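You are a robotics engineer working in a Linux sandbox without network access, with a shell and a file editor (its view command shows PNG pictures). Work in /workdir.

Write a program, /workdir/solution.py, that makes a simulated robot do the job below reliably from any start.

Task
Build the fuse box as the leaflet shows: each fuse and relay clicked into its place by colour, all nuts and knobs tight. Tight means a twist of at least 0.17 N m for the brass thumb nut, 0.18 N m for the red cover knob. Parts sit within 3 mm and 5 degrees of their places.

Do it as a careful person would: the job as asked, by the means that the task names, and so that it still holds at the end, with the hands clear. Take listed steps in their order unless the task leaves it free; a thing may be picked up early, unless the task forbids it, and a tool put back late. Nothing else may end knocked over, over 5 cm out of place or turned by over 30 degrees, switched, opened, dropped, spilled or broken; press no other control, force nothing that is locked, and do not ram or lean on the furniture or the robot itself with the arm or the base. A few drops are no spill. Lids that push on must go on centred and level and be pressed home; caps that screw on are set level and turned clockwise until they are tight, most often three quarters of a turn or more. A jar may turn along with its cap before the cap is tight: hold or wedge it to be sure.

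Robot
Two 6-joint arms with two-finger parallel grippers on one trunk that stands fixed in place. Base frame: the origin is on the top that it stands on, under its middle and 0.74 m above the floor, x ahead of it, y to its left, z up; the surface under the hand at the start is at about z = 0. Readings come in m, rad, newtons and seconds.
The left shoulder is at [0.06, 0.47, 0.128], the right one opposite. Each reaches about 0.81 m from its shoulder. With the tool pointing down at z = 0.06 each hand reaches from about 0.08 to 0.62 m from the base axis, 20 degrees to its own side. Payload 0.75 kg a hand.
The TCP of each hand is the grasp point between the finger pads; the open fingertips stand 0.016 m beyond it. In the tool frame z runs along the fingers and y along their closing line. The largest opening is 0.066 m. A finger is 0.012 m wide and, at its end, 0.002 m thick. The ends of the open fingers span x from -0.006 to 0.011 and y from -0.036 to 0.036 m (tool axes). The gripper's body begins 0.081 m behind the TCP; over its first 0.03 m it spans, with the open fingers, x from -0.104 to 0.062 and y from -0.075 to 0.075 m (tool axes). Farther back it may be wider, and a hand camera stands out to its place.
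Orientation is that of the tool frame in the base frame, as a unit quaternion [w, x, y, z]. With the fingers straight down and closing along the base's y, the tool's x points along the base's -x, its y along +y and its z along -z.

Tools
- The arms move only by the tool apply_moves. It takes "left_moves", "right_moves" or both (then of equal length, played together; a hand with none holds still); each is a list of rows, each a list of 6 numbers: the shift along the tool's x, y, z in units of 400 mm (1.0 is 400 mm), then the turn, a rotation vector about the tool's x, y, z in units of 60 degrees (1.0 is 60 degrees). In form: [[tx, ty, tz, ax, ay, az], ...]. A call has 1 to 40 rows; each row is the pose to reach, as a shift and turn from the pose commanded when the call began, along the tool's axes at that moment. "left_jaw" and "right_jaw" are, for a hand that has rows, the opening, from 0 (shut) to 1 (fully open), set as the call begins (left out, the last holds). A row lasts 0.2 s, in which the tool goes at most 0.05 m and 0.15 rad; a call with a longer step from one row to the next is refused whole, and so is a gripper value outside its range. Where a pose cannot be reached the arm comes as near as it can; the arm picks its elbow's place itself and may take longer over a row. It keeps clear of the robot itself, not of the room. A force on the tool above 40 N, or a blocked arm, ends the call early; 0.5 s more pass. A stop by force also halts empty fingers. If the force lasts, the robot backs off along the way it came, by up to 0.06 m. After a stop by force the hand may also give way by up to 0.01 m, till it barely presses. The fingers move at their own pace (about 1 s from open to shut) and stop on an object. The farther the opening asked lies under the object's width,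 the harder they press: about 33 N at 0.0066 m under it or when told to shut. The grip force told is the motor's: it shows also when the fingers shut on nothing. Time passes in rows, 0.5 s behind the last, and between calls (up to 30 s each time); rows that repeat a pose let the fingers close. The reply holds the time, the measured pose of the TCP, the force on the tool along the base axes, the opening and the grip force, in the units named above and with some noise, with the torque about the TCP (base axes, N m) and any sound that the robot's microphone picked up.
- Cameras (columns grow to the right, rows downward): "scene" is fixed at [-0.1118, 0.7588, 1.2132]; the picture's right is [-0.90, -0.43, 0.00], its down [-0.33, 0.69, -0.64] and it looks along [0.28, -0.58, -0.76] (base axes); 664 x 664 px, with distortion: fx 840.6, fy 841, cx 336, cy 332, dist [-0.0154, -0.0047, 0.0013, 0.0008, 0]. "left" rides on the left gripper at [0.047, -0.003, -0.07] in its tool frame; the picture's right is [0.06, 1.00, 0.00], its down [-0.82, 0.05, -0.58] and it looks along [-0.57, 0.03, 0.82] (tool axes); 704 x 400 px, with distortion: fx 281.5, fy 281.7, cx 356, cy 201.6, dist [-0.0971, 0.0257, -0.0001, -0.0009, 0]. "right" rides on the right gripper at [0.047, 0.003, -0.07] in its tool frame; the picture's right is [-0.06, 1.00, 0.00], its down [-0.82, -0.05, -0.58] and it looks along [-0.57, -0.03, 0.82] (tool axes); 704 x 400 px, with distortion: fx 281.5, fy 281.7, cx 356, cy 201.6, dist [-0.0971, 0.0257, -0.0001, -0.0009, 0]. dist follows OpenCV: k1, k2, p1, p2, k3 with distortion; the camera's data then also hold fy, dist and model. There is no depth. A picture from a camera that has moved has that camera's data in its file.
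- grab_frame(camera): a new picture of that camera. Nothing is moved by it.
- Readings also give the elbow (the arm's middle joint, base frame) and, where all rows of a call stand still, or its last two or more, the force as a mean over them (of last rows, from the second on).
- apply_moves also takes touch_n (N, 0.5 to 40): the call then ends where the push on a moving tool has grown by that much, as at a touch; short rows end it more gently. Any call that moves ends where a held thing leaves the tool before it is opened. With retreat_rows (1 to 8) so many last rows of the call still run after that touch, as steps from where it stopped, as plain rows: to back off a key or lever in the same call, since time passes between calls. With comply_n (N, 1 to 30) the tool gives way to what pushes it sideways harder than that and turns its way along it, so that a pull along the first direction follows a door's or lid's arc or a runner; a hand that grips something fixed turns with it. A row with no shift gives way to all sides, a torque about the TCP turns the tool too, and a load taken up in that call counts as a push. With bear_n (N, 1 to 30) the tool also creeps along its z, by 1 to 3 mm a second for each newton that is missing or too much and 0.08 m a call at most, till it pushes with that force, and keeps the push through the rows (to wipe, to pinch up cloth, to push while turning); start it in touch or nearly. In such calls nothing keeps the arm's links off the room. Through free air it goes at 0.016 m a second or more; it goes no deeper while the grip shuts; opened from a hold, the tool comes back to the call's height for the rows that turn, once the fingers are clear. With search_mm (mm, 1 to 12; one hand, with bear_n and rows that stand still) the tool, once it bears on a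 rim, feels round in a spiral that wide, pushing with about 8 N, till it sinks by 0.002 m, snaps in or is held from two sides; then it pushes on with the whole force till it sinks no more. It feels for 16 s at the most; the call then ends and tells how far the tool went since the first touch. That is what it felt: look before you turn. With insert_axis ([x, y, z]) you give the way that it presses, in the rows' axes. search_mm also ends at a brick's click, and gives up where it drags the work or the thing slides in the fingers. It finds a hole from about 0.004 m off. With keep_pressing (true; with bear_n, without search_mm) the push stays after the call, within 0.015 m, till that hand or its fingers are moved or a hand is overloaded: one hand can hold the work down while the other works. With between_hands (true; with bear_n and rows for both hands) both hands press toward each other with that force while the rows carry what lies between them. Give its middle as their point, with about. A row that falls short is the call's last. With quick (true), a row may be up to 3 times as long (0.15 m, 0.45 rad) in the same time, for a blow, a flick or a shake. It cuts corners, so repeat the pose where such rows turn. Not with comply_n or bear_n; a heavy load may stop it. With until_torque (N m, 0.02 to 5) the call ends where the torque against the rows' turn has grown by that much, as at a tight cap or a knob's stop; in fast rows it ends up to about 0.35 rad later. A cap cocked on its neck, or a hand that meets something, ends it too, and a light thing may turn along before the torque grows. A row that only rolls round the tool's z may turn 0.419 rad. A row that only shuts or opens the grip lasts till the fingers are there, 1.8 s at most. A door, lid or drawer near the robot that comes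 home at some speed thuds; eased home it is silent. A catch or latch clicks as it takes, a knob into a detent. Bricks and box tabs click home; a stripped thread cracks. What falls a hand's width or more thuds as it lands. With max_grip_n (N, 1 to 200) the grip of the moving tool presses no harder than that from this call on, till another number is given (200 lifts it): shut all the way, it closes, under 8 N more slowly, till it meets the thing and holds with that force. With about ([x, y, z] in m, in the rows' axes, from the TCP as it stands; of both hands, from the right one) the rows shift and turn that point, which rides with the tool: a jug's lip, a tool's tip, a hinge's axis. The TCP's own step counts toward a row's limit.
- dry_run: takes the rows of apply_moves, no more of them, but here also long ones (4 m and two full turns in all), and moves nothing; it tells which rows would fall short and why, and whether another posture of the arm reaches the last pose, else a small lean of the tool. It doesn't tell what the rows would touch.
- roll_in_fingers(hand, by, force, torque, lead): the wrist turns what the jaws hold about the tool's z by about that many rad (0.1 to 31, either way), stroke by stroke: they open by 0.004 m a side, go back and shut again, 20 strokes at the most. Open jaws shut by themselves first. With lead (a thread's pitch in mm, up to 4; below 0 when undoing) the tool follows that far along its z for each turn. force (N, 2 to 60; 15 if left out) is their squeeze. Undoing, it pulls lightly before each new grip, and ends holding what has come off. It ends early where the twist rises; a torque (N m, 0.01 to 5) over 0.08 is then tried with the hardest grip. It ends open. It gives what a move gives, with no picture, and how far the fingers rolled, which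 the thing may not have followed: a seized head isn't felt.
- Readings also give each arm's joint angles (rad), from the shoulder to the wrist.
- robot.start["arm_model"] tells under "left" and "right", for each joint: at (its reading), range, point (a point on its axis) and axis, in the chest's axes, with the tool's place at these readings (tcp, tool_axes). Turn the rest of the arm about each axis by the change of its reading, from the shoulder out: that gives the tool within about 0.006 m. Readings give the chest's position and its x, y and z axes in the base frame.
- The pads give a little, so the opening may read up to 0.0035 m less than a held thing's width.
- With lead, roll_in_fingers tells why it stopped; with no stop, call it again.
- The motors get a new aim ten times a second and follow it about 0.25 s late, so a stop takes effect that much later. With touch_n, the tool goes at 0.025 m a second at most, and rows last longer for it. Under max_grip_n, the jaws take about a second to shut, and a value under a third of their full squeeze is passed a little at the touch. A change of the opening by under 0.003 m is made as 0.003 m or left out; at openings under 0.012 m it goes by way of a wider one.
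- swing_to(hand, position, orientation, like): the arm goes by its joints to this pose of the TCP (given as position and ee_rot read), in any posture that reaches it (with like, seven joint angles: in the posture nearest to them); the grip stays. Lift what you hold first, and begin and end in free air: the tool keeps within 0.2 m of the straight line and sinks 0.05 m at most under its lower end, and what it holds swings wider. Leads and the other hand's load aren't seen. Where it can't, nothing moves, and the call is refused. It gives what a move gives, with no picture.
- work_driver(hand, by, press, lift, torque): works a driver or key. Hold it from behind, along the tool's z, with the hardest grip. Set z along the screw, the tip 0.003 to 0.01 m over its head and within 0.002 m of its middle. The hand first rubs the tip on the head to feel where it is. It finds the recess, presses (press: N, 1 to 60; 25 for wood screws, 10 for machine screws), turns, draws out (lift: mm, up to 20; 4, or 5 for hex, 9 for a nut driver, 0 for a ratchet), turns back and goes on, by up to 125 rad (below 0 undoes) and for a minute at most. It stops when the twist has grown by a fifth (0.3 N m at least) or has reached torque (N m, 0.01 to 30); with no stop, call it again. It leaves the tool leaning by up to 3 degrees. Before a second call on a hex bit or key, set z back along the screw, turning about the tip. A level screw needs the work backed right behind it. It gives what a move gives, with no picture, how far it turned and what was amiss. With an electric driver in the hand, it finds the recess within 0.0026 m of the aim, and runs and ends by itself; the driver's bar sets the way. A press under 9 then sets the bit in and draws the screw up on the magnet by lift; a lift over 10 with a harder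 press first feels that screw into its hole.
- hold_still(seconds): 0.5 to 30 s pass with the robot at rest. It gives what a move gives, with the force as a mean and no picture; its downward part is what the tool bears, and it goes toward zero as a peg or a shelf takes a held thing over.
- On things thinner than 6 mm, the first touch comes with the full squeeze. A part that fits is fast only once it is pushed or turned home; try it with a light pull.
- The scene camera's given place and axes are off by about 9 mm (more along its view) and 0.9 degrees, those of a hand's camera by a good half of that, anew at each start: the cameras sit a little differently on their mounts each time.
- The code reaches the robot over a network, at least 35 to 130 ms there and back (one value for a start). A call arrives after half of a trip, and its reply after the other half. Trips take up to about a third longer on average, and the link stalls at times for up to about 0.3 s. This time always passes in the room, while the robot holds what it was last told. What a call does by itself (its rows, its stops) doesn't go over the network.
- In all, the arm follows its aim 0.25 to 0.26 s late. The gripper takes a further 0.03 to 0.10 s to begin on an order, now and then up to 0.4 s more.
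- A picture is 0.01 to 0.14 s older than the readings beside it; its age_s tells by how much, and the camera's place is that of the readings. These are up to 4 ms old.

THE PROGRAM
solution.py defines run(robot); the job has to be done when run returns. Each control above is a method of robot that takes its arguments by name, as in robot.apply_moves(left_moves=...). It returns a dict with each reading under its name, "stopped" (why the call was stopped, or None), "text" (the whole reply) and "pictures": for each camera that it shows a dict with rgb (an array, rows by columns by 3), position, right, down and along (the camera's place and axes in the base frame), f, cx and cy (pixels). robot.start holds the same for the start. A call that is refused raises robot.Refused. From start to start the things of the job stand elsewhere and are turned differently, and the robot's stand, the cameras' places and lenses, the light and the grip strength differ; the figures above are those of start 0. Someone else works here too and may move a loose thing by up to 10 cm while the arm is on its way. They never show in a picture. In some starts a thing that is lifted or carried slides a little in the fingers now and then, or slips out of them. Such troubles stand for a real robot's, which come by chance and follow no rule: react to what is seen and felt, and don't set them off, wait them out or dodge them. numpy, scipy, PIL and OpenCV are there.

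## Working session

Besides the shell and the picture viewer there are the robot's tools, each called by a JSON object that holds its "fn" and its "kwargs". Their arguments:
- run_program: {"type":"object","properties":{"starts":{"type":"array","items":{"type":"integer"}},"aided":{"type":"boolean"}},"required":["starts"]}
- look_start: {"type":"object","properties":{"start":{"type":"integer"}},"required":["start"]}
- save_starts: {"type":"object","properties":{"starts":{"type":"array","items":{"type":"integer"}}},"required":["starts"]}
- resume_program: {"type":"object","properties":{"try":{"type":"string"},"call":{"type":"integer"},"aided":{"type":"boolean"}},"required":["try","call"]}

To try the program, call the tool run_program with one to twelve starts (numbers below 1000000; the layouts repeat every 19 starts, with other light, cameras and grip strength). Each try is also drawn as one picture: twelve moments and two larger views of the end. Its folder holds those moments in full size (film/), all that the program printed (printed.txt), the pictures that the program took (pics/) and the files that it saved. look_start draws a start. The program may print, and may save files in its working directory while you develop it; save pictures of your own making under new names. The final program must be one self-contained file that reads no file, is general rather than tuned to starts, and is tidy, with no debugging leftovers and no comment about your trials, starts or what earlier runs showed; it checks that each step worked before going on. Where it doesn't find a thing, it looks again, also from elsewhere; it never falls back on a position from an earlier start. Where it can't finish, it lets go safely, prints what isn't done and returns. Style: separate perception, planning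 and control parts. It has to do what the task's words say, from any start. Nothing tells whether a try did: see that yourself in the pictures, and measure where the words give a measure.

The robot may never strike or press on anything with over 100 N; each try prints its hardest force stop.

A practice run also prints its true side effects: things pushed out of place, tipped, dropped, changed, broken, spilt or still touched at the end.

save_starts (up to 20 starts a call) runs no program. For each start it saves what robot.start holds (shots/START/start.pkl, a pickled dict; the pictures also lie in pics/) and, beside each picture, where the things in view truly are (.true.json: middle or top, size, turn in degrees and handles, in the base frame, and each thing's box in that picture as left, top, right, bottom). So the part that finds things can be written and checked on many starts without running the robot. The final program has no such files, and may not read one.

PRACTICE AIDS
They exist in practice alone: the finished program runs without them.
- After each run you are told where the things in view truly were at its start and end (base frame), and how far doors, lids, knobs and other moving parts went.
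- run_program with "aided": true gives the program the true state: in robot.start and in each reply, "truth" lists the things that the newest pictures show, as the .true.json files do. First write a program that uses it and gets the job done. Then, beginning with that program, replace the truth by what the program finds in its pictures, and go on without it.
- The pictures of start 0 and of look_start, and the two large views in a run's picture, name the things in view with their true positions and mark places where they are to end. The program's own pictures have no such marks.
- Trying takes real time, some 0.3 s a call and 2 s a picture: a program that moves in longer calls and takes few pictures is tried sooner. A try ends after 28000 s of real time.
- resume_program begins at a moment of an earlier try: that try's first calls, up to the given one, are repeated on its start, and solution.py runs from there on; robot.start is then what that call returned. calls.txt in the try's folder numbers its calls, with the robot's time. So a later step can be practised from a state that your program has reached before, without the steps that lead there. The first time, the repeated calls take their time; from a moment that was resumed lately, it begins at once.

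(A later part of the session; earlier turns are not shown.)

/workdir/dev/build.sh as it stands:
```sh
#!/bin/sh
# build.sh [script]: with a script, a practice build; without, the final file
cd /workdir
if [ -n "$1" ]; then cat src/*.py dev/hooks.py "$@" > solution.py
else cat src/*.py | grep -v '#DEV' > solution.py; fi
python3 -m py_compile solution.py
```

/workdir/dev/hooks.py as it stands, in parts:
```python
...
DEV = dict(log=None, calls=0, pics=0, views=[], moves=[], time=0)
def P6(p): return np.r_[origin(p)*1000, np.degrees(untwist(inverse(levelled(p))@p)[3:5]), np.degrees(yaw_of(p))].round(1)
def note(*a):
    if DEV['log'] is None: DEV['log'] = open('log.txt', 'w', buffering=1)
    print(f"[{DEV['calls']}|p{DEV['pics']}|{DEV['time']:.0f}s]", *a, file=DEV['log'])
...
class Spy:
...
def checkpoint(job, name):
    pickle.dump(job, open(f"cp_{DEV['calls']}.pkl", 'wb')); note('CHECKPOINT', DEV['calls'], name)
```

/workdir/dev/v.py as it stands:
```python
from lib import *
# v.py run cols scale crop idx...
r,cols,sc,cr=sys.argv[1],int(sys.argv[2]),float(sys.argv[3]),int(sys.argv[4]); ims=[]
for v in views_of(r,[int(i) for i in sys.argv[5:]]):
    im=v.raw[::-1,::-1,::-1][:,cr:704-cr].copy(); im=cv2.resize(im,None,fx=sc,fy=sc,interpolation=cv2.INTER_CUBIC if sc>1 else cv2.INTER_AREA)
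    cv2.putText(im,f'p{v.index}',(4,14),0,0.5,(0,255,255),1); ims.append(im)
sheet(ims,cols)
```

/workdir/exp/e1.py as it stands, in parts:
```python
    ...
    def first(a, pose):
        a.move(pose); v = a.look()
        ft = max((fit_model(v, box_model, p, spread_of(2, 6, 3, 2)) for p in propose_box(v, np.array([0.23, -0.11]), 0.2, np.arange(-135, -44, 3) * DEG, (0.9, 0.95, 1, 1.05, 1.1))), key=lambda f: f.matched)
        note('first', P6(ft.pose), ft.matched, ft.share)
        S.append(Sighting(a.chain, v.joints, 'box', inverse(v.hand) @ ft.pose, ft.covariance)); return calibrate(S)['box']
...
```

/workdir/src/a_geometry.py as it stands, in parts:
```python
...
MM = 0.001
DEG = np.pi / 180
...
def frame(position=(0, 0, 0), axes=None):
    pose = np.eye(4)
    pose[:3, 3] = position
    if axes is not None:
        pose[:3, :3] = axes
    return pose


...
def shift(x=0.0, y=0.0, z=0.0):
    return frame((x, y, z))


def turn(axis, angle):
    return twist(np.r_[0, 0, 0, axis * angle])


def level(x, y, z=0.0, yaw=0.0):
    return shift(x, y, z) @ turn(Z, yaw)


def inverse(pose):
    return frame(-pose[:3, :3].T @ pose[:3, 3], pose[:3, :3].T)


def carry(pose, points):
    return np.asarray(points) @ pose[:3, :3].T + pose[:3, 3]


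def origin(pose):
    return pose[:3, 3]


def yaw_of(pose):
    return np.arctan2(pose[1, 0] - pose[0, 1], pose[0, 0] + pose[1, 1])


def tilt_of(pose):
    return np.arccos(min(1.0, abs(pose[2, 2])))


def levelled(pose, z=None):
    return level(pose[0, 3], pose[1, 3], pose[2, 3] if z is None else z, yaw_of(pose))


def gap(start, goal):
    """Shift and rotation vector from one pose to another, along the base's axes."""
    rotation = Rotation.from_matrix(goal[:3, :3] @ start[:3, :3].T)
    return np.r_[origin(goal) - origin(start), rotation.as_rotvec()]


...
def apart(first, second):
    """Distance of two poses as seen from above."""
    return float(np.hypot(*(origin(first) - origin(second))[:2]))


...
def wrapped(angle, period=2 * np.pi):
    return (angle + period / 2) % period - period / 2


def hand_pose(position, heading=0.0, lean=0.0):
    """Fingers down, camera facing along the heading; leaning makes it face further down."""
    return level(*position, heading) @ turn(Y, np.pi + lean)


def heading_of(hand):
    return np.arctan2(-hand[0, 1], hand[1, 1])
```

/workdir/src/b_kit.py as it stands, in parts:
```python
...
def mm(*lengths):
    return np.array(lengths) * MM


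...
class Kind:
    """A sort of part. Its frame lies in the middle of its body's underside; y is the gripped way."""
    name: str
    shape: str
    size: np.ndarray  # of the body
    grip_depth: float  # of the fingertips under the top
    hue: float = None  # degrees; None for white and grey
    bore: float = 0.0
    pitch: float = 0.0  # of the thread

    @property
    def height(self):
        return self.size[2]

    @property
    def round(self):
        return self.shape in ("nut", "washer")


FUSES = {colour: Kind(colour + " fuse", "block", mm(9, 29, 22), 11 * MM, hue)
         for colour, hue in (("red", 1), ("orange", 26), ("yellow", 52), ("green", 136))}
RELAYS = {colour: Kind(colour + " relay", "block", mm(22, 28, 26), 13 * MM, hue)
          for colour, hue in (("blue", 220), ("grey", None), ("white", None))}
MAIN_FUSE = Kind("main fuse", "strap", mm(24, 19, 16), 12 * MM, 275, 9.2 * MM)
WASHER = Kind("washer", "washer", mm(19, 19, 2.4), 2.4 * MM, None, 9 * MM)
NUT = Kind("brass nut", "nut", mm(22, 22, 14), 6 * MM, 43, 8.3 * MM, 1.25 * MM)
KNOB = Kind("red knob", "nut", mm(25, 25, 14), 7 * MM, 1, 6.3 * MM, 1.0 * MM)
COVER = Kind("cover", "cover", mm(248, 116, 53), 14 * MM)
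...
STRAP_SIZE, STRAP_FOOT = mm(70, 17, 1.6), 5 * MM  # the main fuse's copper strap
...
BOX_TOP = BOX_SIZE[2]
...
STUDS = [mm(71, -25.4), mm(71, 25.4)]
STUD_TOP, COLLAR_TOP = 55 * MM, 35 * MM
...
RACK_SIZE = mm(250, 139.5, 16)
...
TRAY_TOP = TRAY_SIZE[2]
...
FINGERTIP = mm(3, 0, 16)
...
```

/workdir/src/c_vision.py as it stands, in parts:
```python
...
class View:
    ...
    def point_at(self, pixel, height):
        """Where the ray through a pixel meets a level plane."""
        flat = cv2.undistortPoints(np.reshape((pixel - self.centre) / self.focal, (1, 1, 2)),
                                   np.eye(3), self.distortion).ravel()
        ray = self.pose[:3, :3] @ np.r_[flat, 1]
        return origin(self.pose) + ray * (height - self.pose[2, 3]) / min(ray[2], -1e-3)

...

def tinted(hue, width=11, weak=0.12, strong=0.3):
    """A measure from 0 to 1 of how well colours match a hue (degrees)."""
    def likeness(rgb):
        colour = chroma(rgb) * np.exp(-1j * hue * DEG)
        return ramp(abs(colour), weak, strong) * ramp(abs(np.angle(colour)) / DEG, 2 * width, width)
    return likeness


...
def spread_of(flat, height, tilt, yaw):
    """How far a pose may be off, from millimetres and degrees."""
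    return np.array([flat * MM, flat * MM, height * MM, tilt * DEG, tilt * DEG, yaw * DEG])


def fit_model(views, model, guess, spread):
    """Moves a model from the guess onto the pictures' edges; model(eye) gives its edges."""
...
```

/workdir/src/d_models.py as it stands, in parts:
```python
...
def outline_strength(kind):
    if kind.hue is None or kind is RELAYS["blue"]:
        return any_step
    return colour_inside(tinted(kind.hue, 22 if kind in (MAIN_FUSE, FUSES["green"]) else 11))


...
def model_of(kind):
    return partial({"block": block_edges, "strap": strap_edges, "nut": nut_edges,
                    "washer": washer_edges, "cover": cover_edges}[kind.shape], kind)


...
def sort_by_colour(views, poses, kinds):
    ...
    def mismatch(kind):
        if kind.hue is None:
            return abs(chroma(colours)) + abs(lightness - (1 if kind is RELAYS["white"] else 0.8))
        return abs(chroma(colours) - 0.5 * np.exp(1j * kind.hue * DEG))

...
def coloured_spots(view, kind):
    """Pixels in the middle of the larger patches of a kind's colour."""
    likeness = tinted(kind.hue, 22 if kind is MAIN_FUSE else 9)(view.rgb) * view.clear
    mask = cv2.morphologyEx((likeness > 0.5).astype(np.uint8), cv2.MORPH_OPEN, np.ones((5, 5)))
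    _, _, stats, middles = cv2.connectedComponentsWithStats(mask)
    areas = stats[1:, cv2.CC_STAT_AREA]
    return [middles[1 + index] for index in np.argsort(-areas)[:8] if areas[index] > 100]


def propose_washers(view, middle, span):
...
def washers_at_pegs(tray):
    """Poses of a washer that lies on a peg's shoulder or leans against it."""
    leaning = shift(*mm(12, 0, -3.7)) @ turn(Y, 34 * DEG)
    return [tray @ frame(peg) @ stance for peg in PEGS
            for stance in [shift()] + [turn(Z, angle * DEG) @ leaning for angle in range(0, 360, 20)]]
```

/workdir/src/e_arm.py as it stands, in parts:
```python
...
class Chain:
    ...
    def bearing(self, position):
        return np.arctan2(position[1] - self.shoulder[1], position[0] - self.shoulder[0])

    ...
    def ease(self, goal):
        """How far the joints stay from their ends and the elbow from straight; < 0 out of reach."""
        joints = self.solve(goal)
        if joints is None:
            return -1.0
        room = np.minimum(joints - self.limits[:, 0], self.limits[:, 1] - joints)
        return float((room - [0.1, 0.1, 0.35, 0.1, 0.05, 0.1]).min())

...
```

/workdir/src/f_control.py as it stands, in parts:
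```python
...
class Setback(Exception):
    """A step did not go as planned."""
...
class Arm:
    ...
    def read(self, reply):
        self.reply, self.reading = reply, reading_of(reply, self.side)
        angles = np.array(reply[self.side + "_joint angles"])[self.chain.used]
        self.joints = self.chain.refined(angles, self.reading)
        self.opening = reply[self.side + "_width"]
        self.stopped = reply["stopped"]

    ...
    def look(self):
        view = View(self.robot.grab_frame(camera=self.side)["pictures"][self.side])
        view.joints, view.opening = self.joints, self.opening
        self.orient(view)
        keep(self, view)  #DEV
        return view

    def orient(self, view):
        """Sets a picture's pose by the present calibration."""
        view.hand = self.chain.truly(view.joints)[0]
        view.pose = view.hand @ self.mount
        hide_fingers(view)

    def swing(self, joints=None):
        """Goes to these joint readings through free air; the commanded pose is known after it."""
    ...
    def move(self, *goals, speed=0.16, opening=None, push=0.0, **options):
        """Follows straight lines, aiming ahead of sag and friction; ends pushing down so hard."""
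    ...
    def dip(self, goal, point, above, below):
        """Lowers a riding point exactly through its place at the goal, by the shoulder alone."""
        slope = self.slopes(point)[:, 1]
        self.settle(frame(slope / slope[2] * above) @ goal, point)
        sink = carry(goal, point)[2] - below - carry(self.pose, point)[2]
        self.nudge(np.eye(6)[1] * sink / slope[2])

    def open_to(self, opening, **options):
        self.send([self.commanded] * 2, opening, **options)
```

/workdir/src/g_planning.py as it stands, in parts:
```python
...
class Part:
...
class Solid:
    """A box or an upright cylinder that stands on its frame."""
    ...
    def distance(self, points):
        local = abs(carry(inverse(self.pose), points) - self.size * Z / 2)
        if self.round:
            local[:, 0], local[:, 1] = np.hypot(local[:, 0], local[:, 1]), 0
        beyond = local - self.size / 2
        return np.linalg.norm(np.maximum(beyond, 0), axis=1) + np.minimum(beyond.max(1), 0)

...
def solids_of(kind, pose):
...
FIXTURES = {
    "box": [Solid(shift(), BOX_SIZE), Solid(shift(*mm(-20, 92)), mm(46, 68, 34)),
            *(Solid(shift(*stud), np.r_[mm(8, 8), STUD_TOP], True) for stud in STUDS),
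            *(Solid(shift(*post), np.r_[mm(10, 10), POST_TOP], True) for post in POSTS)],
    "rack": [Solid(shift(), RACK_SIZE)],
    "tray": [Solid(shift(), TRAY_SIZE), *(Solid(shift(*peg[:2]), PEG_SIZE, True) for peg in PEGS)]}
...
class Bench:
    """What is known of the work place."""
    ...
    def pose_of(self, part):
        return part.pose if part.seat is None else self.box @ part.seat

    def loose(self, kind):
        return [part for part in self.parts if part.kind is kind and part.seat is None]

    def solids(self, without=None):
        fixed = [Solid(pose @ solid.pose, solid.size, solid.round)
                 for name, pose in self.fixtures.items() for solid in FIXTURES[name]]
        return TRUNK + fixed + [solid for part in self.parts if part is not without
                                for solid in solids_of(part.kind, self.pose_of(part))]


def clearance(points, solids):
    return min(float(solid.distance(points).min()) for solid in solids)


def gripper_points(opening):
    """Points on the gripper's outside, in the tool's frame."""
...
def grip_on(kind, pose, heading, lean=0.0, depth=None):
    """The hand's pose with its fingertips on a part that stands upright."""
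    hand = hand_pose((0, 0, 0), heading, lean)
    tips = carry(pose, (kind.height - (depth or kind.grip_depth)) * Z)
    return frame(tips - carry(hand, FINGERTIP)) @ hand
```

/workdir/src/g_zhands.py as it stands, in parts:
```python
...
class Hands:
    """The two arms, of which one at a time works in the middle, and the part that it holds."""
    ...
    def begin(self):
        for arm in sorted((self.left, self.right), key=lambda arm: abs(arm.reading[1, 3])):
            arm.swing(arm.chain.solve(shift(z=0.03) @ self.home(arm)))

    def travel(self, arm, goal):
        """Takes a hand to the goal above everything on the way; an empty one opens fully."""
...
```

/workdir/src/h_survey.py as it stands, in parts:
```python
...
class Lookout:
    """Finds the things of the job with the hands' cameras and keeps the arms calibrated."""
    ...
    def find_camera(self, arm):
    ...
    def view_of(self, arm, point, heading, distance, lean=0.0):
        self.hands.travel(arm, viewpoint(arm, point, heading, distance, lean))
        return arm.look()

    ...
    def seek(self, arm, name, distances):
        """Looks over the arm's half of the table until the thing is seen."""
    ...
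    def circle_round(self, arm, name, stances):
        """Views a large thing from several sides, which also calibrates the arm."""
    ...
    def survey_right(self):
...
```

View /workdir/tmp/a.png

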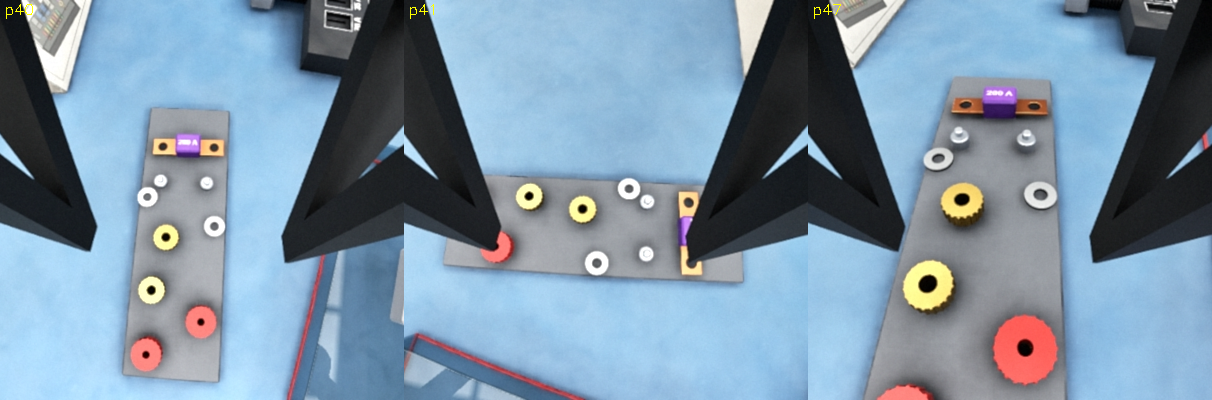

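```bash
cd /workdir; python3 - <<'E'
p='src/b_kit.py'; s=open(p).read()
s=s.replace('''    hue: float = None  # degrees; None for white and grey
''','''    hue: tuple = None  # and how far it strays, in degrees; None for white and grey
''')
s=s.replace('''(("red", 1), ("orange", 26), ("yellow", 52), ("green", 136))}''','''(("red", (0, 11)), ("orange", (26, 11)),
                             ("yellow", (53, 12)), ("green", (136, 25)))}''')
s=s.replace('("blue", 220)','("blue", (222, 8))').replace('12 * MM, 275,','12 * MM, (277, 22),').replace('6 * MM, 43,','6 * MM, (48, 13),').replace('7 * MM, 1, 6.3','7 * MM, (0, 13), 6.3')
open(p,'w').write(s)
p='src/d_models.py'; s=open(p).read()
s=s.replace('tinted(kind.hue, 22 if kind in (MAIN_FUSE, FUSES["green"]) else 11)','tinted(*kind.hue)').replace('tinted(kind.hue, 22 if kind is MAIN_FUSE else 9)','tinted(*kind.hue)').replace('1j * kind.hue * DEG','1j * kind.hue[0] * DEG')
open(p,'w').write(s)
p='src/c_vision.py'; s=open(p).read()
s=s.replace("def tinted(hue, width=11, weak","def tinted(hue, width, weak")
open(p,'w').write(s)

p='src/g_planning.py'; s=open(p).read()
s=s.replace('''    def solids(self, without=None):''','''    def floor_at(self, point):
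        """The height of the table or of the fixture under a point."""
        bodies = [Solid(pose, FIXTURES[name][0].size) for name, pose in self.fixtures.items()]
        return max((body.size[2] for body in bodies if body.distance([point * [1, 1, 0]]) <= 0), default=0.0)

    def solids(self, without=None):''')
s+='''def roomiest_grip(arm, kind, pose, solids, preferred):
    """The grip on a part that leaves the fingers most room, and the opening to come with."""
    if kind.round and tilt_of(pose) > 15 * DEG:
        headings = np.arctan2(pose[1, 2], pose[0, 2]) + np.array([0, np.pi])
    elif kind.round:
        headings = preferred + np.arange(0, 360, 15) * DEG
    else:
        headings = yaw_of(pose) + np.array([0, np.pi])
    choices = []
    for heading, play in product(headings, mm(10, 7, 4.5)):
        grip = grip_on(kind, pose, heading)
        if arm.chain.ease(grip) > 0:
            points = carry(shift(z=2 * MM) @ grip, gripper_points(kind.size[1] + play))
            room = min(clearance(points, solids), 2 * MM) + play / 5
            choices.append((room / MM - 0.3 * abs(wrapped(heading - preferred)), grip, kind.size[1] + play))
    if not choices:
        raise Setback(f"the {kind.name} is out of reach")
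    return max(choices, key=lambda choice: choice[0])[1:]


def meeting_place(arms, solids):
    """The freest spot on the table that both arms reach."""
    spots = np.array(list(product(np.arange(0.1, 0.4, 0.01), np.arange(-0.11, 0.115, 0.01), [0.003])))
    room = np.min([solid.distance(spots) - min(solid.size[2], 0.1) * 0.7 for solid in solids], 0)
    stretch = np.max([np.linalg.norm((spots - arm.chain.shoulder)[:, :2], axis=1) for arm in arms], 0)
    for spot in spots[np.argsort(0.3 * stretch - np.minimum(room, 0.05))] * [1, 1, 0]:
        if all(arm.chain.ease(hand_pose(spot + 0.05 * Z, arm.chain.bearing(spot))) > 0.05 for arm in arms):
            return spot
    raise Setback("the arms have no place in common")


'''
open(p,'w').write(s)

p='src/h_survey.py'; s=open(p).read()
s=s.rstrip()+'''

    def survey_left(self):
        arm = self.hands.left
        self.find_camera(arm)
        self.seek(arm, "tray", (0.2, 0.32, 0.08))
        views = self.circle_round(arm, "tray", ((-60, 0, 0.23), (0, 20, 0.25), (150, 10, 0.22), (90, 20, 0.21)))
        self.seek(arm, "cover", (0.2, 0.32, 0.08))
        self.circle_round(arm, "box", ((90, 0, 0.23), (55, 0, 0.23)))
        self.bench.parts.append(Part(COVER, self.places["cover"]))
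        for view in views:
            arm.orient(view)
        for kind, count in ((MAIN_FUSE, 1), (KNOB, 2), (NUT, 2), (WASHER, 2)):
            for pose in self.discover(views, kind, origin(self.bench.fixtures["tray"]))[:count]:
                self.bench.parts.append(Part(kind, pose))
                note(kind.name, P6(pose))  #DEV

    def discover(self, views, kind, middle, moved=None):
        """Poses of the parts of a kind in sight, other than those that are known; best first."""
        floors = 0.0, TRAY_TOP, RACK_SIZE[2], BOX_TOP
        if kind is WASHER:
            guesses = [guess for view, floor in product(views, floors)
                       for guess in propose_washers(view, np.r_[middle[:2], floor], 0.14)]
        else:
            guesses = [level(*view.point_at(pixel, floor + 0.6 * kind.height)[:2], floor, yaw * DEG)
                       for view in views for pixel in coloured_spots(view, kind) for floor in floors
                       for yaw in ([0] if kind.round else range(0, 180, 20))]
        guesses = [guess for guess in guesses if abs(self.bench.floor_at(origin(guess)) - guess[2, 3]) < MM]
        if kind is WASHER:
            guesses += washers_at_pegs(self.bench.fixtures["tray"])
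        spread = spread_of(2, 0.6, 2 if kind is WASHER else 0.5, 6)
        fits = [fit_model(views, model_of(kind), guess, spread) for guess in guesses]
        known = [self.bench.pose_of(part) for part in self.bench.parts
                 if part is not moved and part.kind is not COVER]
        found = []
        for fit in sorted(fits, key=lambda fit: -fit.matched * fit.share):
            if fit.share > 0.68 and fit.matched > 28 and all(apart(fit.pose, other) > 12 * MM for other in known + found):
                found.append(fit.pose)
                note('   discovered', kind.name, P6(fit.pose), round(fit.matched), round(fit.share, 2))  #DEV
        return found

    def locate(self, arm, part, heading):
        """Takes a close look at a loose part and updates its pose."""
        kind = part.kind
        headings = [heading + 50 * DEG, heading] if tilt_of(part.pose) > 15 * DEG else [heading]
        views = [self.view_of(arm, carry(part.pose, kind.height * Z), way, 0.135, 10 * DEG) for way in headings]
        fit = fit_model(views, model_of(kind), part.pose, spread_of(2, 0.3, 3 if len(views) > 1 else 0.3, 2))
        note('locate', kind.name, P6(fit.pose), gap(part.pose, fit.pose)[:3] * 1000, round(fit.matched), round(fit.share, 2))  #DEV
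        if fit.share < 0.5 or fit.matched < 20:
            raise Setback(f"the {kind.name} is not where it was")
        part.pose = fit.pose


'''
open(p,'w').write(s)
E
cat > exp/e4.py <<'E'
def run(robot):
    robot = Spy(robot); bench = Bench(); H = Hands(robot, bench); Lk = Lookout(bench, H); H.begin(); Lk.survey_right(); Lk.survey_left()
    def st(a, tag, target):
        note(tag, 'part', P6(inverse(target) @ a.pose @ H.hold), 'F', a.reply[a.side + '_contact_force'], 'M', a.reply[a.side + '_moment'], 'w', a.opening, a.reply[a.side + '_grip_force'])
    def pick(a, part, preferred):
        kind = part.kind
        g, o = roomiest_grip(a, kind, part.pose, bench.solids(part), preferred); Lk.locate(a, part, heading_of(g))
        g, o = roomiest_grip(a, kind, part.pose, bench.solids(part), heading_of(g)); note('grip', np.degrees(heading_of(g)), o)
        if kind is NUT: g = g @ shift(x=0.002)
        a.move(shift(z=0.02) @ g, opening=o); a.move(shift(z=0.003) @ g, speed=0.05); a.dip(g, FINGERTIP, 0.002, 0.001 if kind is WASHER else 0)
        note('tips', carry(a.pose, FINGERTIP) * 1000); a.open_to(0)
        H.part = part; H.hold = inverse(a.pose) @ part.pose; H.hold[1, 3] = 0
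        if kind.round and tilt_of(part.pose) < 0.3: H.hold = frame(origin(H.hold), np.diag([-1, 1, -1]))
        st(a, 'gripped', part.pose); a.move(shift(z=0.02) @ a.pose, speed=0.04); st(a, 'lifted', part.pose)
        if a.opening < 0.01: raise Setback('missed')
    def inhand(a):
        v = a.look(); f = fit_model([v], model_of(H.part.kind), v.hand @ H.hold, spread_of(1, 0.7, 3, 0.7)); note('in hand', P6(inverse(v.hand @ H.hold) @ f.pose), round(f.matched), round(f.share, 2), origin(inverse(v.hand) @ f.pose) * 1000)
        H.hold = inverse(v.hand) @ f.pose; return v
    try:
      for kind, seat in ((MAIN_FUSE, level(0.071, 0, BOX_TOP, np.pi / 2)), (WASHER, level(*STUDS[0], 0.0367, np.pi / 2)), (WASHER, level(*STUDS[1], 0.0367, np.pi / 2)), (NUT, level(*STUDS[0], 0.0391, np.pi / 2)), (NUT, level(*STUDS[1], 0.0391, np.pi / 2))):
        part = bench.loose(kind)[0]; a = H.left
        if kind is MAIN_FUSE and abs(yaw_of(part.pose)) > 1.6: part.pose = part.pose @ turn(Z, np.pi)
        pick(a, part, -0.5)
        spot = meeting_place((H.left, H.right), bench.solids(part)); note('spot', spot)
        g = grip_on(kind, level(*spot, 0), 0.0); H.travel(a, shift(z=0.02) @ g); inhand(a)
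        low = min(s.points()[:, 2].min() for s in solids_of(kind, g @ H.hold)); g = shift(z=-low) @ g
        a.move(g, speed=0.04); st(a, 'down', level(*spot, 0)); a.open_to(kind.size[1] + 0.008); part.pose = levelled(a.pose @ H.hold, 0); H.part = None; a.move(shift(z=0.03) @ a.pose)
        a = H.right; pick(a, part, 0.0 if kind is MAIN_FUSE else 0.8)
        rise = STUD_TOP - seat[2, 3] - (STRAP_FOOT if kind is MAIN_FUSE else 0)
        H.travel(a, shift(z=rise + 0.012) @ bench.box @ seat @ inverse(H.hold)); v = inhand(a)
        f = fit_model([v], box_model, bench.box, spread_of(1.5, 0.5, 0.2, 0.5)); note('box', P6(inverse(bench.box) @ f.pose), round(f.matched), round(f.share, 2))
        top = f.pose @ seat @ shift(z=rise); at = lambda z: shift(z=z) @ top @ inverse(H.hold)
        a.move(at(0.003), speed=0.04); a.dip(at(0), origin(H.hold), 0.002, 0.003); st(a, 'dipped', top); a.look()
        if kind is not NUT:
            a.move(at(-rise + 0.001), speed=0.03); st(a, 'down', top); a.look(); a.open_to(kind.size[1] + 0.008)
        else:
            a.move(at(-0.003), push=5); st(a, 'pushed', top); inhand(a); checkpoint((bench, H, Lk, top), 'nut')
            if seat[1, 3] < 0:
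                for k in range(5):
                    a.read(robot.roll_in_fingers(hand='right', by=12, lead=1.25, torque=0.25, force=20)); st(a, 'rolled', top); note(a.reply['right_joint angles']); a.look()
                    if a.stopped and 'tight' in a.stopped: break
                a.commanded = a.reading
            else:
                a.move(a.pose); a.open_to(kind.size[1] + 0.008); a.look()
        H.part = None; part.seat = seat; a.move(shift(z=0.04) @ a.pose, speed=0.06); a.swing()
        Lk.view_of(a, origin(top), yaw_of(top), 0.14)
    except Setback as e: note('SETBACK', e); a.look()
E
dev/build.sh exp/e4.py
```

```text
(no output)
```

{"fn": "run_program", "kwargs": {"starts": [7,2], "aided": true}}

```text
start 7: the program crashed; ended at 447 s after 213 calls; force stops 0; side effects: fb nut1 is still touched; picture: runs/009_start7/film.png
truly, at the start (base frame, m): fuse box body middle [0.27, -0.063, 0.039], turned -90.0 degrees; main fuse middle [0.375, 0.171, 0.014], turned -87.0 degrees; flat washer middle [0.358, 0.215, 0.016], turned -90.0 degrees; flat washer middle [0.402, 0.215, 0.016], turned -90.0 degrees; clear cover middle [0.245, 0.252, 0.026], turned -86.0 degrees; red blade fuse middle [0.225, -0.392, 0.022], turned -90.0 degrees; yellow blade fuse middle [0.225, -0.252, 0.022], turned -90.0 degrees; green blade fuse middle [0.225, -0.448, 0.022], turned -90.0 degrees; orange blade fuse middle [0.225, -0.308, 0.022], turned -90.0 degrees; yellow blade fuse middle [0.225, -0.336, 0.022], turned -90.0 degrees; red blade fuse middle [0.225, -0.28, 0.022], turned -90.0 degrees; orange blade fuse middle [0.225, -0.42, 0.022], turned -90.0 degrees; green blade fuse middle [0.225, -0.364, 0.022], turned -90.0 degrees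; grey power relay middle [0.295, -0.379, 0.024], turned -90.0 degrees; blue power relay middle [0.295, -0.263, 0.024], turned -90.0 degrees; blue power relay middle [0.295, -0.437, 0.024], turned -90.0 degrees
truly, at the end (base frame, m): fuse box body middle [0.27, -0.063, 0.039], turned -89.0 degrees; main fuse middle [0.237, -0.134, 0.041], turned -89.0 degrees; flat washer middle [0.211, -0.134, 0.04], turned -112.0 degrees; flat washer middle [0.262, -0.134, 0.04], turned -112.0 degrees; clear cover middle [0.245, 0.252, 0.026], turned -86.0 degrees; red blade fuse middle [0.225, -0.392, 0.022], turned -90.0 degrees; yellow blade fuse middle [0.225, -0.252, 0.022], turned -90.0 degrees; green blade fuse middle [0.225, -0.448, 0.022], turned -90.0 degrees; orange blade fuse middle [0.225, -0.308, 0.022], turned -90.0 degrees; yellow blade fuse middle [0.225, -0.336, 0.022], turned -90.0 degrees; red blade fuse middle [0.225, -0.28, 0.022], turned -90.0 degrees; orange blade fuse middle [0.225, -0.42, 0.022], turned -90.0 degrees; green blade fuse middle [0.225, -0.364, 0.022], turned -90.0 degrees; grey power relay middle [0.295, -0.379, 0.024], turned -90.0 degrees; blue power relay middle [0.295, -0.263, 0.024], turned -90.0 degrees; blue power relay middle [0.295, -0.437, 0.024], turned -90.0 degrees
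Traceback (most recent call last):
  File "solution.py", line 1435, in run
    a.move(at(-0.003), push=5); st(a, 'pushed', top); inhand(a); checkpoint((bench, H, Lk, top), 'nut')
                                                                 ~~~~~~~~~~^^^^^^^^^^^^^^^^^^^^^^^^^^^^
  File "solution.py", line 1398, in checkpoint
    pickle.dump(job, open(f"cp_{DEV['calls']}.pkl", 'wb')); note('CHECKPOINT', DEV['calls'], name)
    ~~~~~~~~~~~^^^^^^^^^^^^^^^^^^^^^^^^^^^^^^^^^^^^^^^^^^^
_pickle.PicklingError: Can't pickle <class '<run_path>.Bench'>: import of module '<run_path>' failed

start 2: the program ran to its end; ended at 265 s after 122 calls; force stops 0; side effects: none; picture: runs/009_start2/film.png
truly, at the start (base frame, m): fuse box body middle [0.182, -0.123, 0.039], turned -77.0 degrees; main fuse middle [0.384, 0.112, 0.014], turned -80.0 degrees; flat washer middle [0.356, 0.153, 0.012], turned -78.0 degrees; flat washer middle [0.404, 0.184, 0.007], turned -92.0 degrees; clear cover middle [0.127, 0.221, 0.026], turned -73.0 degrees; red blade fuse middle [0.225, -0.442, 0.022], turned -90.0 degrees; yellow blade fuse middle [0.225, -0.302, 0.022], turned -90.0 degrees; green blade fuse middle [0.225, -0.498, 0.022], turned -90.0 degrees; orange blade fuse middle [0.225, -0.358, 0.022], turned -90.0 degrees; yellow blade fuse middle [0.225, -0.386, 0.022], turned -90.0 degrees; red blade fuse middle [0.225, -0.33, 0.022], turned -90.0 degrees; orange blade fuse middle [0.225, -0.47, 0.022], turned -90.0 degrees; green blade fuse middle [0.225, -0.414, 0.022], turned -90.0 degrees; grey power relay middle [0.295, -0.429, 0.024], turned -90.0 degrees; blue power relay middle [0.295, -0.313, 0.024], turned -90.0 degrees; blue power relay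 middle [0.295, -0.487, 0.024], turned -90.0 degrees
truly, at the end (base frame, m): fuse box body middle [0.182, -0.123, 0.039], turned -77.0 degrees; main fuse middle [0.166, -0.199, 0.041], turned -77.0 degrees; flat washer middle [0.24, 0.022, 0.001], turned 21.0 degrees; flat washer middle [0.404, 0.184, 0.007], turned -92.0 degrees; clear cover middle [0.127, 0.221, 0.026], turned -73.0 degrees; red blade fuse middle [0.225, -0.442, 0.022], turned -90.0 degrees; yellow blade fuse middle [0.225, -0.302, 0.022], turned -90.0 degrees; green blade fuse middle [0.225, -0.498, 0.022], turned -90.0 degrees; orange blade fuse middle [0.225, -0.358, 0.022], turned -90.0 degrees; yellow blade fuse middle [0.225, -0.386, 0.022], turned -90.0 degrees; red blade fuse middle [0.225, -0.33, 0.022], turned -90.0 degrees; orange blade fuse middle [0.225, -0.47, 0.022], turned -90.0 degrees; green blade fuse middle [0.225, -0.414, 0.022], turned -90.0 degrees; grey power relay middle [0.295, -0.429, 0.024], turned -90.0 degrees; blue power relay middle [0.295, -0.313, 0.024], turned -90.0 degrees; white power relay middle [0.295, -0.371, 0.024], turned -90.0 degrees
```

```bash
cd /workdir; cut -c1-200 runs/009_start2/log.txt | tail -n +11
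```

```text
[26|p12|59s] ['yellow fuse', 'red fuse', 'orange fuse', 'yellow fuse', 'green fuse', 'red fuse', 'orange fuse', 'green fuse', 'blue relay', 'white relay', 'grey relay', 'blue relay']
[32|p15|66s] left mount [ -4.27   1.46   7.83   1.48 -40.95   9.24] [ 42.04  -6.39 -63.98]
[35|p16|77s] sight left tray [346.2 207.9 -22.1  -2.7   0.2 -90. ] 121 0.84 chi 0.7
[37|p17|85s] sight left tray [384.5 213.4   7.5  -1.8  -2.7 -91.1] 117 0.81 chi 1.23
[39|p18|91s] sight left tray [380.6 226.6   0.9   0.6   0.1 -85.4] 108 0.85 chi 1.48
[41|p19|98s] sight left tray [389.  216.7  -0.9   0.3  -0.8 -84.3] 112 0.92 chi 1.78
[43|p20|104s] sight left tray [396.4 215.    0.3  -0.1  -0.6 -86.3] 122 0.91 chi 1.77
[45|p21|108s] sight left cover [142.9 214.2  -3.4  -0.9   0.7 110. ] 117 0.99 chi 1.84
[47|p22|114s] sight left box [ 165.7 -130.3    4.    -0.4   -0.3  -74.2] 237 0.92 chi 1.89
[49|p23|121s] sight left box [ 144.9 -129.4   -0.6   -0.2    0.2  -76.8] 259 0.98 chi 1.95
[49|p23|121s]    discovered main fuse [386.7 108.6   6.8  -0.   -0.2   9.8] 160 0.68
[49|p23|121s] main fuse [386.7 108.6   6.8  -0.   -0.2   9.8]
[49|p23|121s]    discovered red knob [355.5 282.7   6.2   0.   -0.   -0. ] 131 0.7
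[49|p23|121s]    discovered red knob [400.6 314.2   6.   -0.   -0.    0. ] 102 0.81
[49|p23|121s] red knob [355.5 282.7   6.2   0.   -0.   -0. ]
[49|p23|121s] red knob [400.6 314.2   6.   -0.   -0.    0. ]
[49|p23|121s]    discovered brass nut [403.1 272.3   6.5   0.   -0.   -0. ] 174 0.8
[49|p23|121s]    discovered brass nut [384.9 221.9   6.4   0.   -0.1  -0. ] 162 0.79
[49|p23|121s] brass nut [403.1 272.3   6.5   0.   -0.   -0. ]
[49|p23|121s] brass nut [384.9 221.9   6.4   0.   -0.1  -0. ]
[49|p23|121s]    discovered washer [ 358.1  150.6   12.3   -0.6   35.2 -109.4] 155 0.81
[49|p23|121s]    discovered washer [405.6 181.4   6.6   0.6  -0.4  -0. ] 149 0.78
[49|p23|121s] washer [ 358.1  150.6   12.3   -0.6   35.2 -109.4]
[49|p23|121s] washer [405.6 181.4   6.6   0.6  -0.4  -0. ]
[51|p24|133s] locate main fuse [383.9 106.3   6.7  -0.   -0.2   9.6] [-2.73 -2.26 -0.09] 65 0.76
[51|p24|133s] grip 9.556783352441425 0.028999999999999998
[61|p24|149s]     settled 7 [ 0.76 -0.11  2.1 ]
[62|p24|150s] tips [385.01 105.88  14.76]
[63|p24|152s] gripped part [ 0.  -0.6  0.   0.   0.   0. ] F [-3.7, 2.6, 0.0] M [-0.08, -0.15, -0.01] w 0.018 29.5
[64|p24|154s] lifted part [ 0.9 -1.1 18.9 -0.1 -0.   0. ] F [2.5, -2.7, -0.8] M [-0.05, -0.03, 0.02] w 0.018 29.8
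[64|p24|154s] spot [0.24 0.02 0.  ]
[66|p25|157s] in hand [ 0.3 -0.8 -0.4  1.2  3.5 -0.9] 38 0.54 [ 3.63 -0.76 24.46]
[67|p25|159s] down part [-0.2 -1.8  2.1  1.2  3.2 -0.8] F [0.6, -3.2, -0.4] M [0.1, 0.16, -0.02] w 0.018 30.5
[72|p26|174s] locate main fuse [235.6  24.8   0.   -0.   -0.   -1.6] [-4.32  7.04  0.04] 67 0.78
[72|p26|174s] grip -1.6289659885323324 0.028999999999999998
[79|p26|185s]     settled 5 [ 0.34  0.11 -0.35]
[80|p26|187s] tips [235.73  24.18   4.03]
[81|p26|188s] gripped part [ 0.  -0.2  0.   0.   0.   0. ] F [1.2, 3.8, 0.1] M [-0.19, -0.03, 0.0] w 0.018 30.2
[82|p26|190s] lifted part [-0.5 -1.5 17.8 -0.3  0.1  0. ] F [-1.5, -3.4, -2.8] M [0.12, -0.07, 0.03] w 0.018 29.3
[84|p27|194s] in hand [ 0.1 -0.1  0.7 -0.1 -1.4  0.3] 61 0.85 [ 3.2  -0.06 19.32]
[84|p27|194s] box [ 0.5  0.2 -0.6  0.2 -0.2 -0. ] 159 0.98
[86|p27|198s]     settled 1 [-0.14  0.06  0.48]
[87|p27|199s] dipped part [-1.  -1.  -2.4 -0.9  0.6  0.2] F [-1.1, -3.6, -0.1] M [0.05, 0.0, -0.01] w 0.018 30.3
[89|p28|201s] down part [  0.7   0.8 -18.4  -0.1  -0.    0.1] F [1.3, 4.1, 3.8] M [-0.16, 0.06, -0.07] w 0.018 29.7
[100|p32|222s] locate washer [ 356.1  147.7   10.    -1.    35.7 -109.3] [-2.01 -2.96 -2.23] 74 0.77
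[100|p32|222s] grip -107.72517373148897 0.028999999999999998
[110|p32|237s]     settled 7 [ 0.34 -0.62  3.54]
[111|p32|239s] tips [356.83 146.61  15.52]
[112|p32|240s] gripped part [-0.   1.7  0.   0.   0.   0. ] F [-2.2, 3.1, 4.1] M [-0.08, -0.2, -0.01] w 0.0168 29.9
[113|p32|242s] lifted part [-10.3   0.8  15.2  -0.3   0.1  -0. ] F [4.0, -4.3, -0.6] M [0.18, 0.07, -0.05] w 0.0168 30.1
[113|p32|242s] spot [0.24 0.02 0.  ]
[115|p33|247s] in hand [ 1.3 -1.   1.2 -0.6 -0.8 -0. ] 29 0.89 [ 1.64 -1.04 21.1 ]
[116|p33|249s] down part [ 0.7 -2.3  6.7 -1.7 35.  -1.4] F [0.1, -0.2, -1.6] M [-0.15, -0.11, -0.01] w 0.0168 30.2
[121|p34|265s] locate washer [235.2  18.6  -0.   -0.   -0.   -1.6] [-5.64  1.43 -0.02] 11 0.23
[121|p34|265s] SETBACK the washer is not where it was
```

```bash
cd /workdir; cut -c1-200 runs/009_start7/log.txt | tail -n +12 | grep -vE "discovered|spot|lifted|\] grip " | sed 's/ M \[[^]]*\]//' ; cd dev; python3 v.py 009_start2 3 0.66 0 13 14 15 32 33 34
```

```text
[32|p15|69s] left mount [ -0.75  -4.49   0.04   4.41   9.88 -10.86] [ 52.33  -4.   -66.36]
[35|p16|79s] sight left tray [387.  263.4   7.1   4.4   1.7 -92.2] 103 0.94 chi 0.58
[37|p17|88s] sight left tray [367.7 251.9  -2.   -1.6   0.1 -92.7] 125 0.81 chi 0.72
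[39|p18|93s] sight left tray [352.  263.7   5.2   0.1  -1.3 -92.5] 100 0.79 chi 1.11
[41|p19|100s] sight left tray [377.5 255.7  -0.4   0.4  -0.3 -91.8] 113 0.89 chi 1.1
[43|p20|106s] sight left tray [376.5 257.1  -0.1  -0.1   0.3 -91.7] 130 0.93 chi 1.18
[45|p21|110s] sight left cover [243.9 249.5  -2.5  -0.3   0.1  93. ] 149 0.98 chi 1.23
[47|p22|116s] sight left box [231.5 -65.    0.5   0.4   0.1 -90.8] 256 0.95 chi 1.25
[49|p23|121s] sight left box [238.9 -63.3  -0.3   0.2   0.3 -89.8] 259 0.99 chi 1.24
[49|p23|121s] main fuse [ 375.9  169.2    6.5   -0.1   -0.2 -177.4]
[49|p23|121s] red knob [352.2 340.    5.9   0.1   0.    0. ]
[49|p23|121s] red knob [401.8 355.    6.    0.1   0.    0. ]
[49|p23|121s] brass nut [400.9 306.7   6.    0.   -0.    0. ]
[49|p23|121s] brass nut [356.8 255.1   6.1   0.   -0.    0. ]
[49|p23|121s] washer [359.8 213.8  15.4   0.1  -0.3 -90.3]
[49|p23|121s] washer [404.  213.8  15.5   0.2  -0.  -90.3]
[51|p24|136s] locate main fuse [377.1 170.    6.5   0.1   0.2   2.7] [1.23 0.77 0.07] 80 0.93
[58|p24|147s]     settled 5 [ 0.08 -0.46  0.38]
[59|p24|148s] tips [376.91 169.91  10.05]
[60|p24|149s] gripped part [-0.  -0.2 -0.   0.  -0.   0. ] F [-2.4, 2.7, -0.3] w 0.018 24.1
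[63|p25|157s] in hand [-0.8  0.1 -0.6 -0.   1.9  0. ] 51 0.72 [ 3.73  0.05 20.26]
[64|p25|159s] down part [-0.7  0.5  0.7 -0.5  1.6  0.3] F [0.4, 1.5, 0.2] w 0.018 23.4
[69|p26|174s] locate main fuse [139.8   0.1  -0.   -0.    0.    0.3] [ 0.39  0.24 -0.04] 80 0.93
[73|p26|181s]     settled 2 [0.18 0.35 0.66]
[74|p26|183s] tips [139.84   1.     6.21]
[75|p26|184s] gripped part [-0.   0.8 -0.   0.   0.   0. ] F [-1.3, -2.4, -0.3] w 0.018 23.8
[78|p27|190s] in hand [-0.4 -0.1  0.   0.   1.2 -0.1] 57 0.8 [ 3.37 -0.05 22.22]
[78|p27|190s] box [-0.3 -0.3  0.2 -0.1  0.   0.1] 147 0.98
[80|p27|193s]     settled 1 [-0.36 -0.12 -0.35]
[81|p27|195s] dipped part [-0.4 -0.3 -2.6 -0.6  0.3  0. ] F [0.6, -1.1, -1.1] w 0.018 24.1
[83|p28|197s] down part [  0.2   0.7 -17.2   0.2  -0.    0. ] F [0.9, 1.4, 5.8] w 0.018 23.9
[92|p31|215s] locate washer [360.7 214.6  15.4   0.1  -0.3 -90.3] [0.92 0.76 0.05] 47 0.98
[99|p31|226s]     settled 5 [ 0.09 -0.52  0.44]
[100|p31|228s] tips [360.78 214.05  15.28]
[101|p31|229s] gripped part [ 0.5 -0.3 -0.   0.2  0.6 61.7] F [1.1, -0.5, 0.7] w 0.0169 24.0
[104|p32|236s] in hand [ 0.3  0.3  0.2  0.8 -1.9 -0. ] 31 0.94 [ 2.88  0.27 15.62]
[105|p32|238s] down part [-0.  -0.3  1.2  0.6 -1.8 -0.1] F [0.1, -1.4, -1.0] w 0.0169 24.1
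[110|p33|254s] locate washer [138.8   0.1  -0.1  -0.    0.   -0.1] [-1.24  0.38 -0.05] 47 0.98
[114|p33|261s]     settled 2 [-0.23  0.48  0.7 ]
[115|p33|263s] tips [138.42   0.3    0.53]
[116|p33|264s] gripped part [-0.3  0.3  0.   0.1  0.1 45.9] F [-0.2, 2.3, 0.1] w 0.0169 24.2
[119|p34|270s] in hand [-0.4  0.  -0.2 -0.3  0.4  0. ] 32 0.94 [ 3.15  0.01 16.83]
[119|p34|270s] box [-1.5 -0.3  0.7 -0.   0.2  0.1] 151 0.96
[125|p34|279s]     settled 5 [ 0.22 -0.28  0.17]
[126|p34|281s] dipped part [-0.9 -0.9 -2.2 -0.9  0.5 -0.2] F [-1.3, -1.7, -2.1] w 0.0169 24.0
[128|p35|283s] down part [  0.1  -0.1 -16.7  -0.2  -0.    0. ] F [0.7, 2.0, 7.2] w 0.0169 23.9
[137|p38|301s] locate washer [404.9 214.5  15.6   0.2  -0.  -90.3] [0.87 0.69 0.06] 46 0.96
[139|p38|306s]     settled 0 [-0.13 -0.21  0.71]
[140|p38|307s] tips [404.72 214.47  14.93]
[141|p38|308s] gripped part [-0.   0.  -0.  -0.1  0.8 61.6] F [-2.0, 2.0, 1.2] w 0.0173 24.0
[144|p39|316s] in hand [ 0.1  0.3  0.1  0.3 -1.7  0. ] 31 0.95 [ 2.46  0.27 15.23]
[145|p39|318s] down part [ 1.1  0.8 -0.1  0.3 -1.7  0.2] F [0.5, 0.7, -0.3] w 0.0169 24.0
[150|p40|334s] locate washer [140.    1.3  -0.1  -0.    0.    0.2] [-1.07  0.49 -0.05] 48 1.0
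[156|p40|344s]     settled 4 [-0.19  0.29 -0.2 ]
[157|p40|346s] tips [140.01   2.39   1.17]
[158|p40|347s] gripped part [-0.8  0.8 -0.  -0.2  0.1 45.4] F [-1.4, -7.4, -0.3] w 0.0169 24.8
[161|p41|353s] in hand [-0.1  0.  -0.1 -0.1 -0.1 -0. ] 25 0.74 [ 3.8   0.02 17.83]
[161|p41|353s] box [-0.3 -0.3 -0.1 -0.1 -0.   0.1] 120 0.99
[167|p41|362s]     settled 5 [-0.18  0.33  0.78]
[168|p41|364s] dipped part [-0.5  0.4 -2.4 -0.5  0.2 -0.2] F [0.7, 0.6, 0.1] w 0.0169 24.0
[170|p42|366s] down part [  0.4   0.5 -16.8   0.1   0.1  -0.1] F [1.4, 1.1, 0.2] w 0.0169 23.7
[179|p45|382s] locate brass nut [401.2 306.5   6.1   0.   -0.    0. ] [ 0.31 -0.16  0.06] 46 0.89
[182|p45|388s]     settled 1 [0.11 0.23 0.56]
[183|p45|390s] tips [399.92 307.57  15.55]
[184|p45|391s] gripped part [  0.3   0.6   0.    0.1  -0.1 -28.7] F [2.0, -1.2, 2.4] w 0.0216 24.2
[187|p46|398s] in hand [ 0.5  0.2  0.4 -1.  -1.5 -0. ] 28 0.63 [ 1.08  0.23 24.84]
[188|p46|401s] down part [ 3.4 -0.8  0.9 -1.  -1.6 -0. ] F [0.7, -2.0, -1.0] w 0.0216 24.0
[193|p47|416s] locate brass nut [142.6  -1.   -0.    0.   -0.   -0. ] [-0.63 -0.23 -0.01] 44 0.86
[195|p47|421s]     settled 0 [-0.07 -0.12  0.45]
[196|p47|422s] tips [141.13  -2.29   9.4 ]
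[197|p47|424s] gripped part [ 0.  -0.  -0.   0.1  0.  45.8] F [-0.4, 0.7, -0.1] w 0.022 24.2
[200|p48|430s] in hand [-0.2  0.1  0.1  0.4 -0.2 -0. ] 33 0.73 [ 0.94  0.08 25.48]
[200|p48|430s] box [-0.6 -0.4  0.3 -0.   0.1  0. ] 154 0.97
[209|p48|443s]     settled 7 [-0.79  0.06 -0.05]
[210|p48|444s] dipped part [-0.5 -0.2 -2.1 -0.5  0.5 -0.1] F [-0.1, -1.4, -0.2] w 0.022 24.0
[212|p49|447s] pushed part [-0.3 -0.4 -5.4 -0.3  0.1 -0.1] F [0.0, 0.9, 2.3] w 0.022 23.6
[213|p50|447s] in hand [-0.1 -0.  -0.  -0.   0.8  0. ] 34 0.74 [ 1.07  0.07 25.5 ]
```

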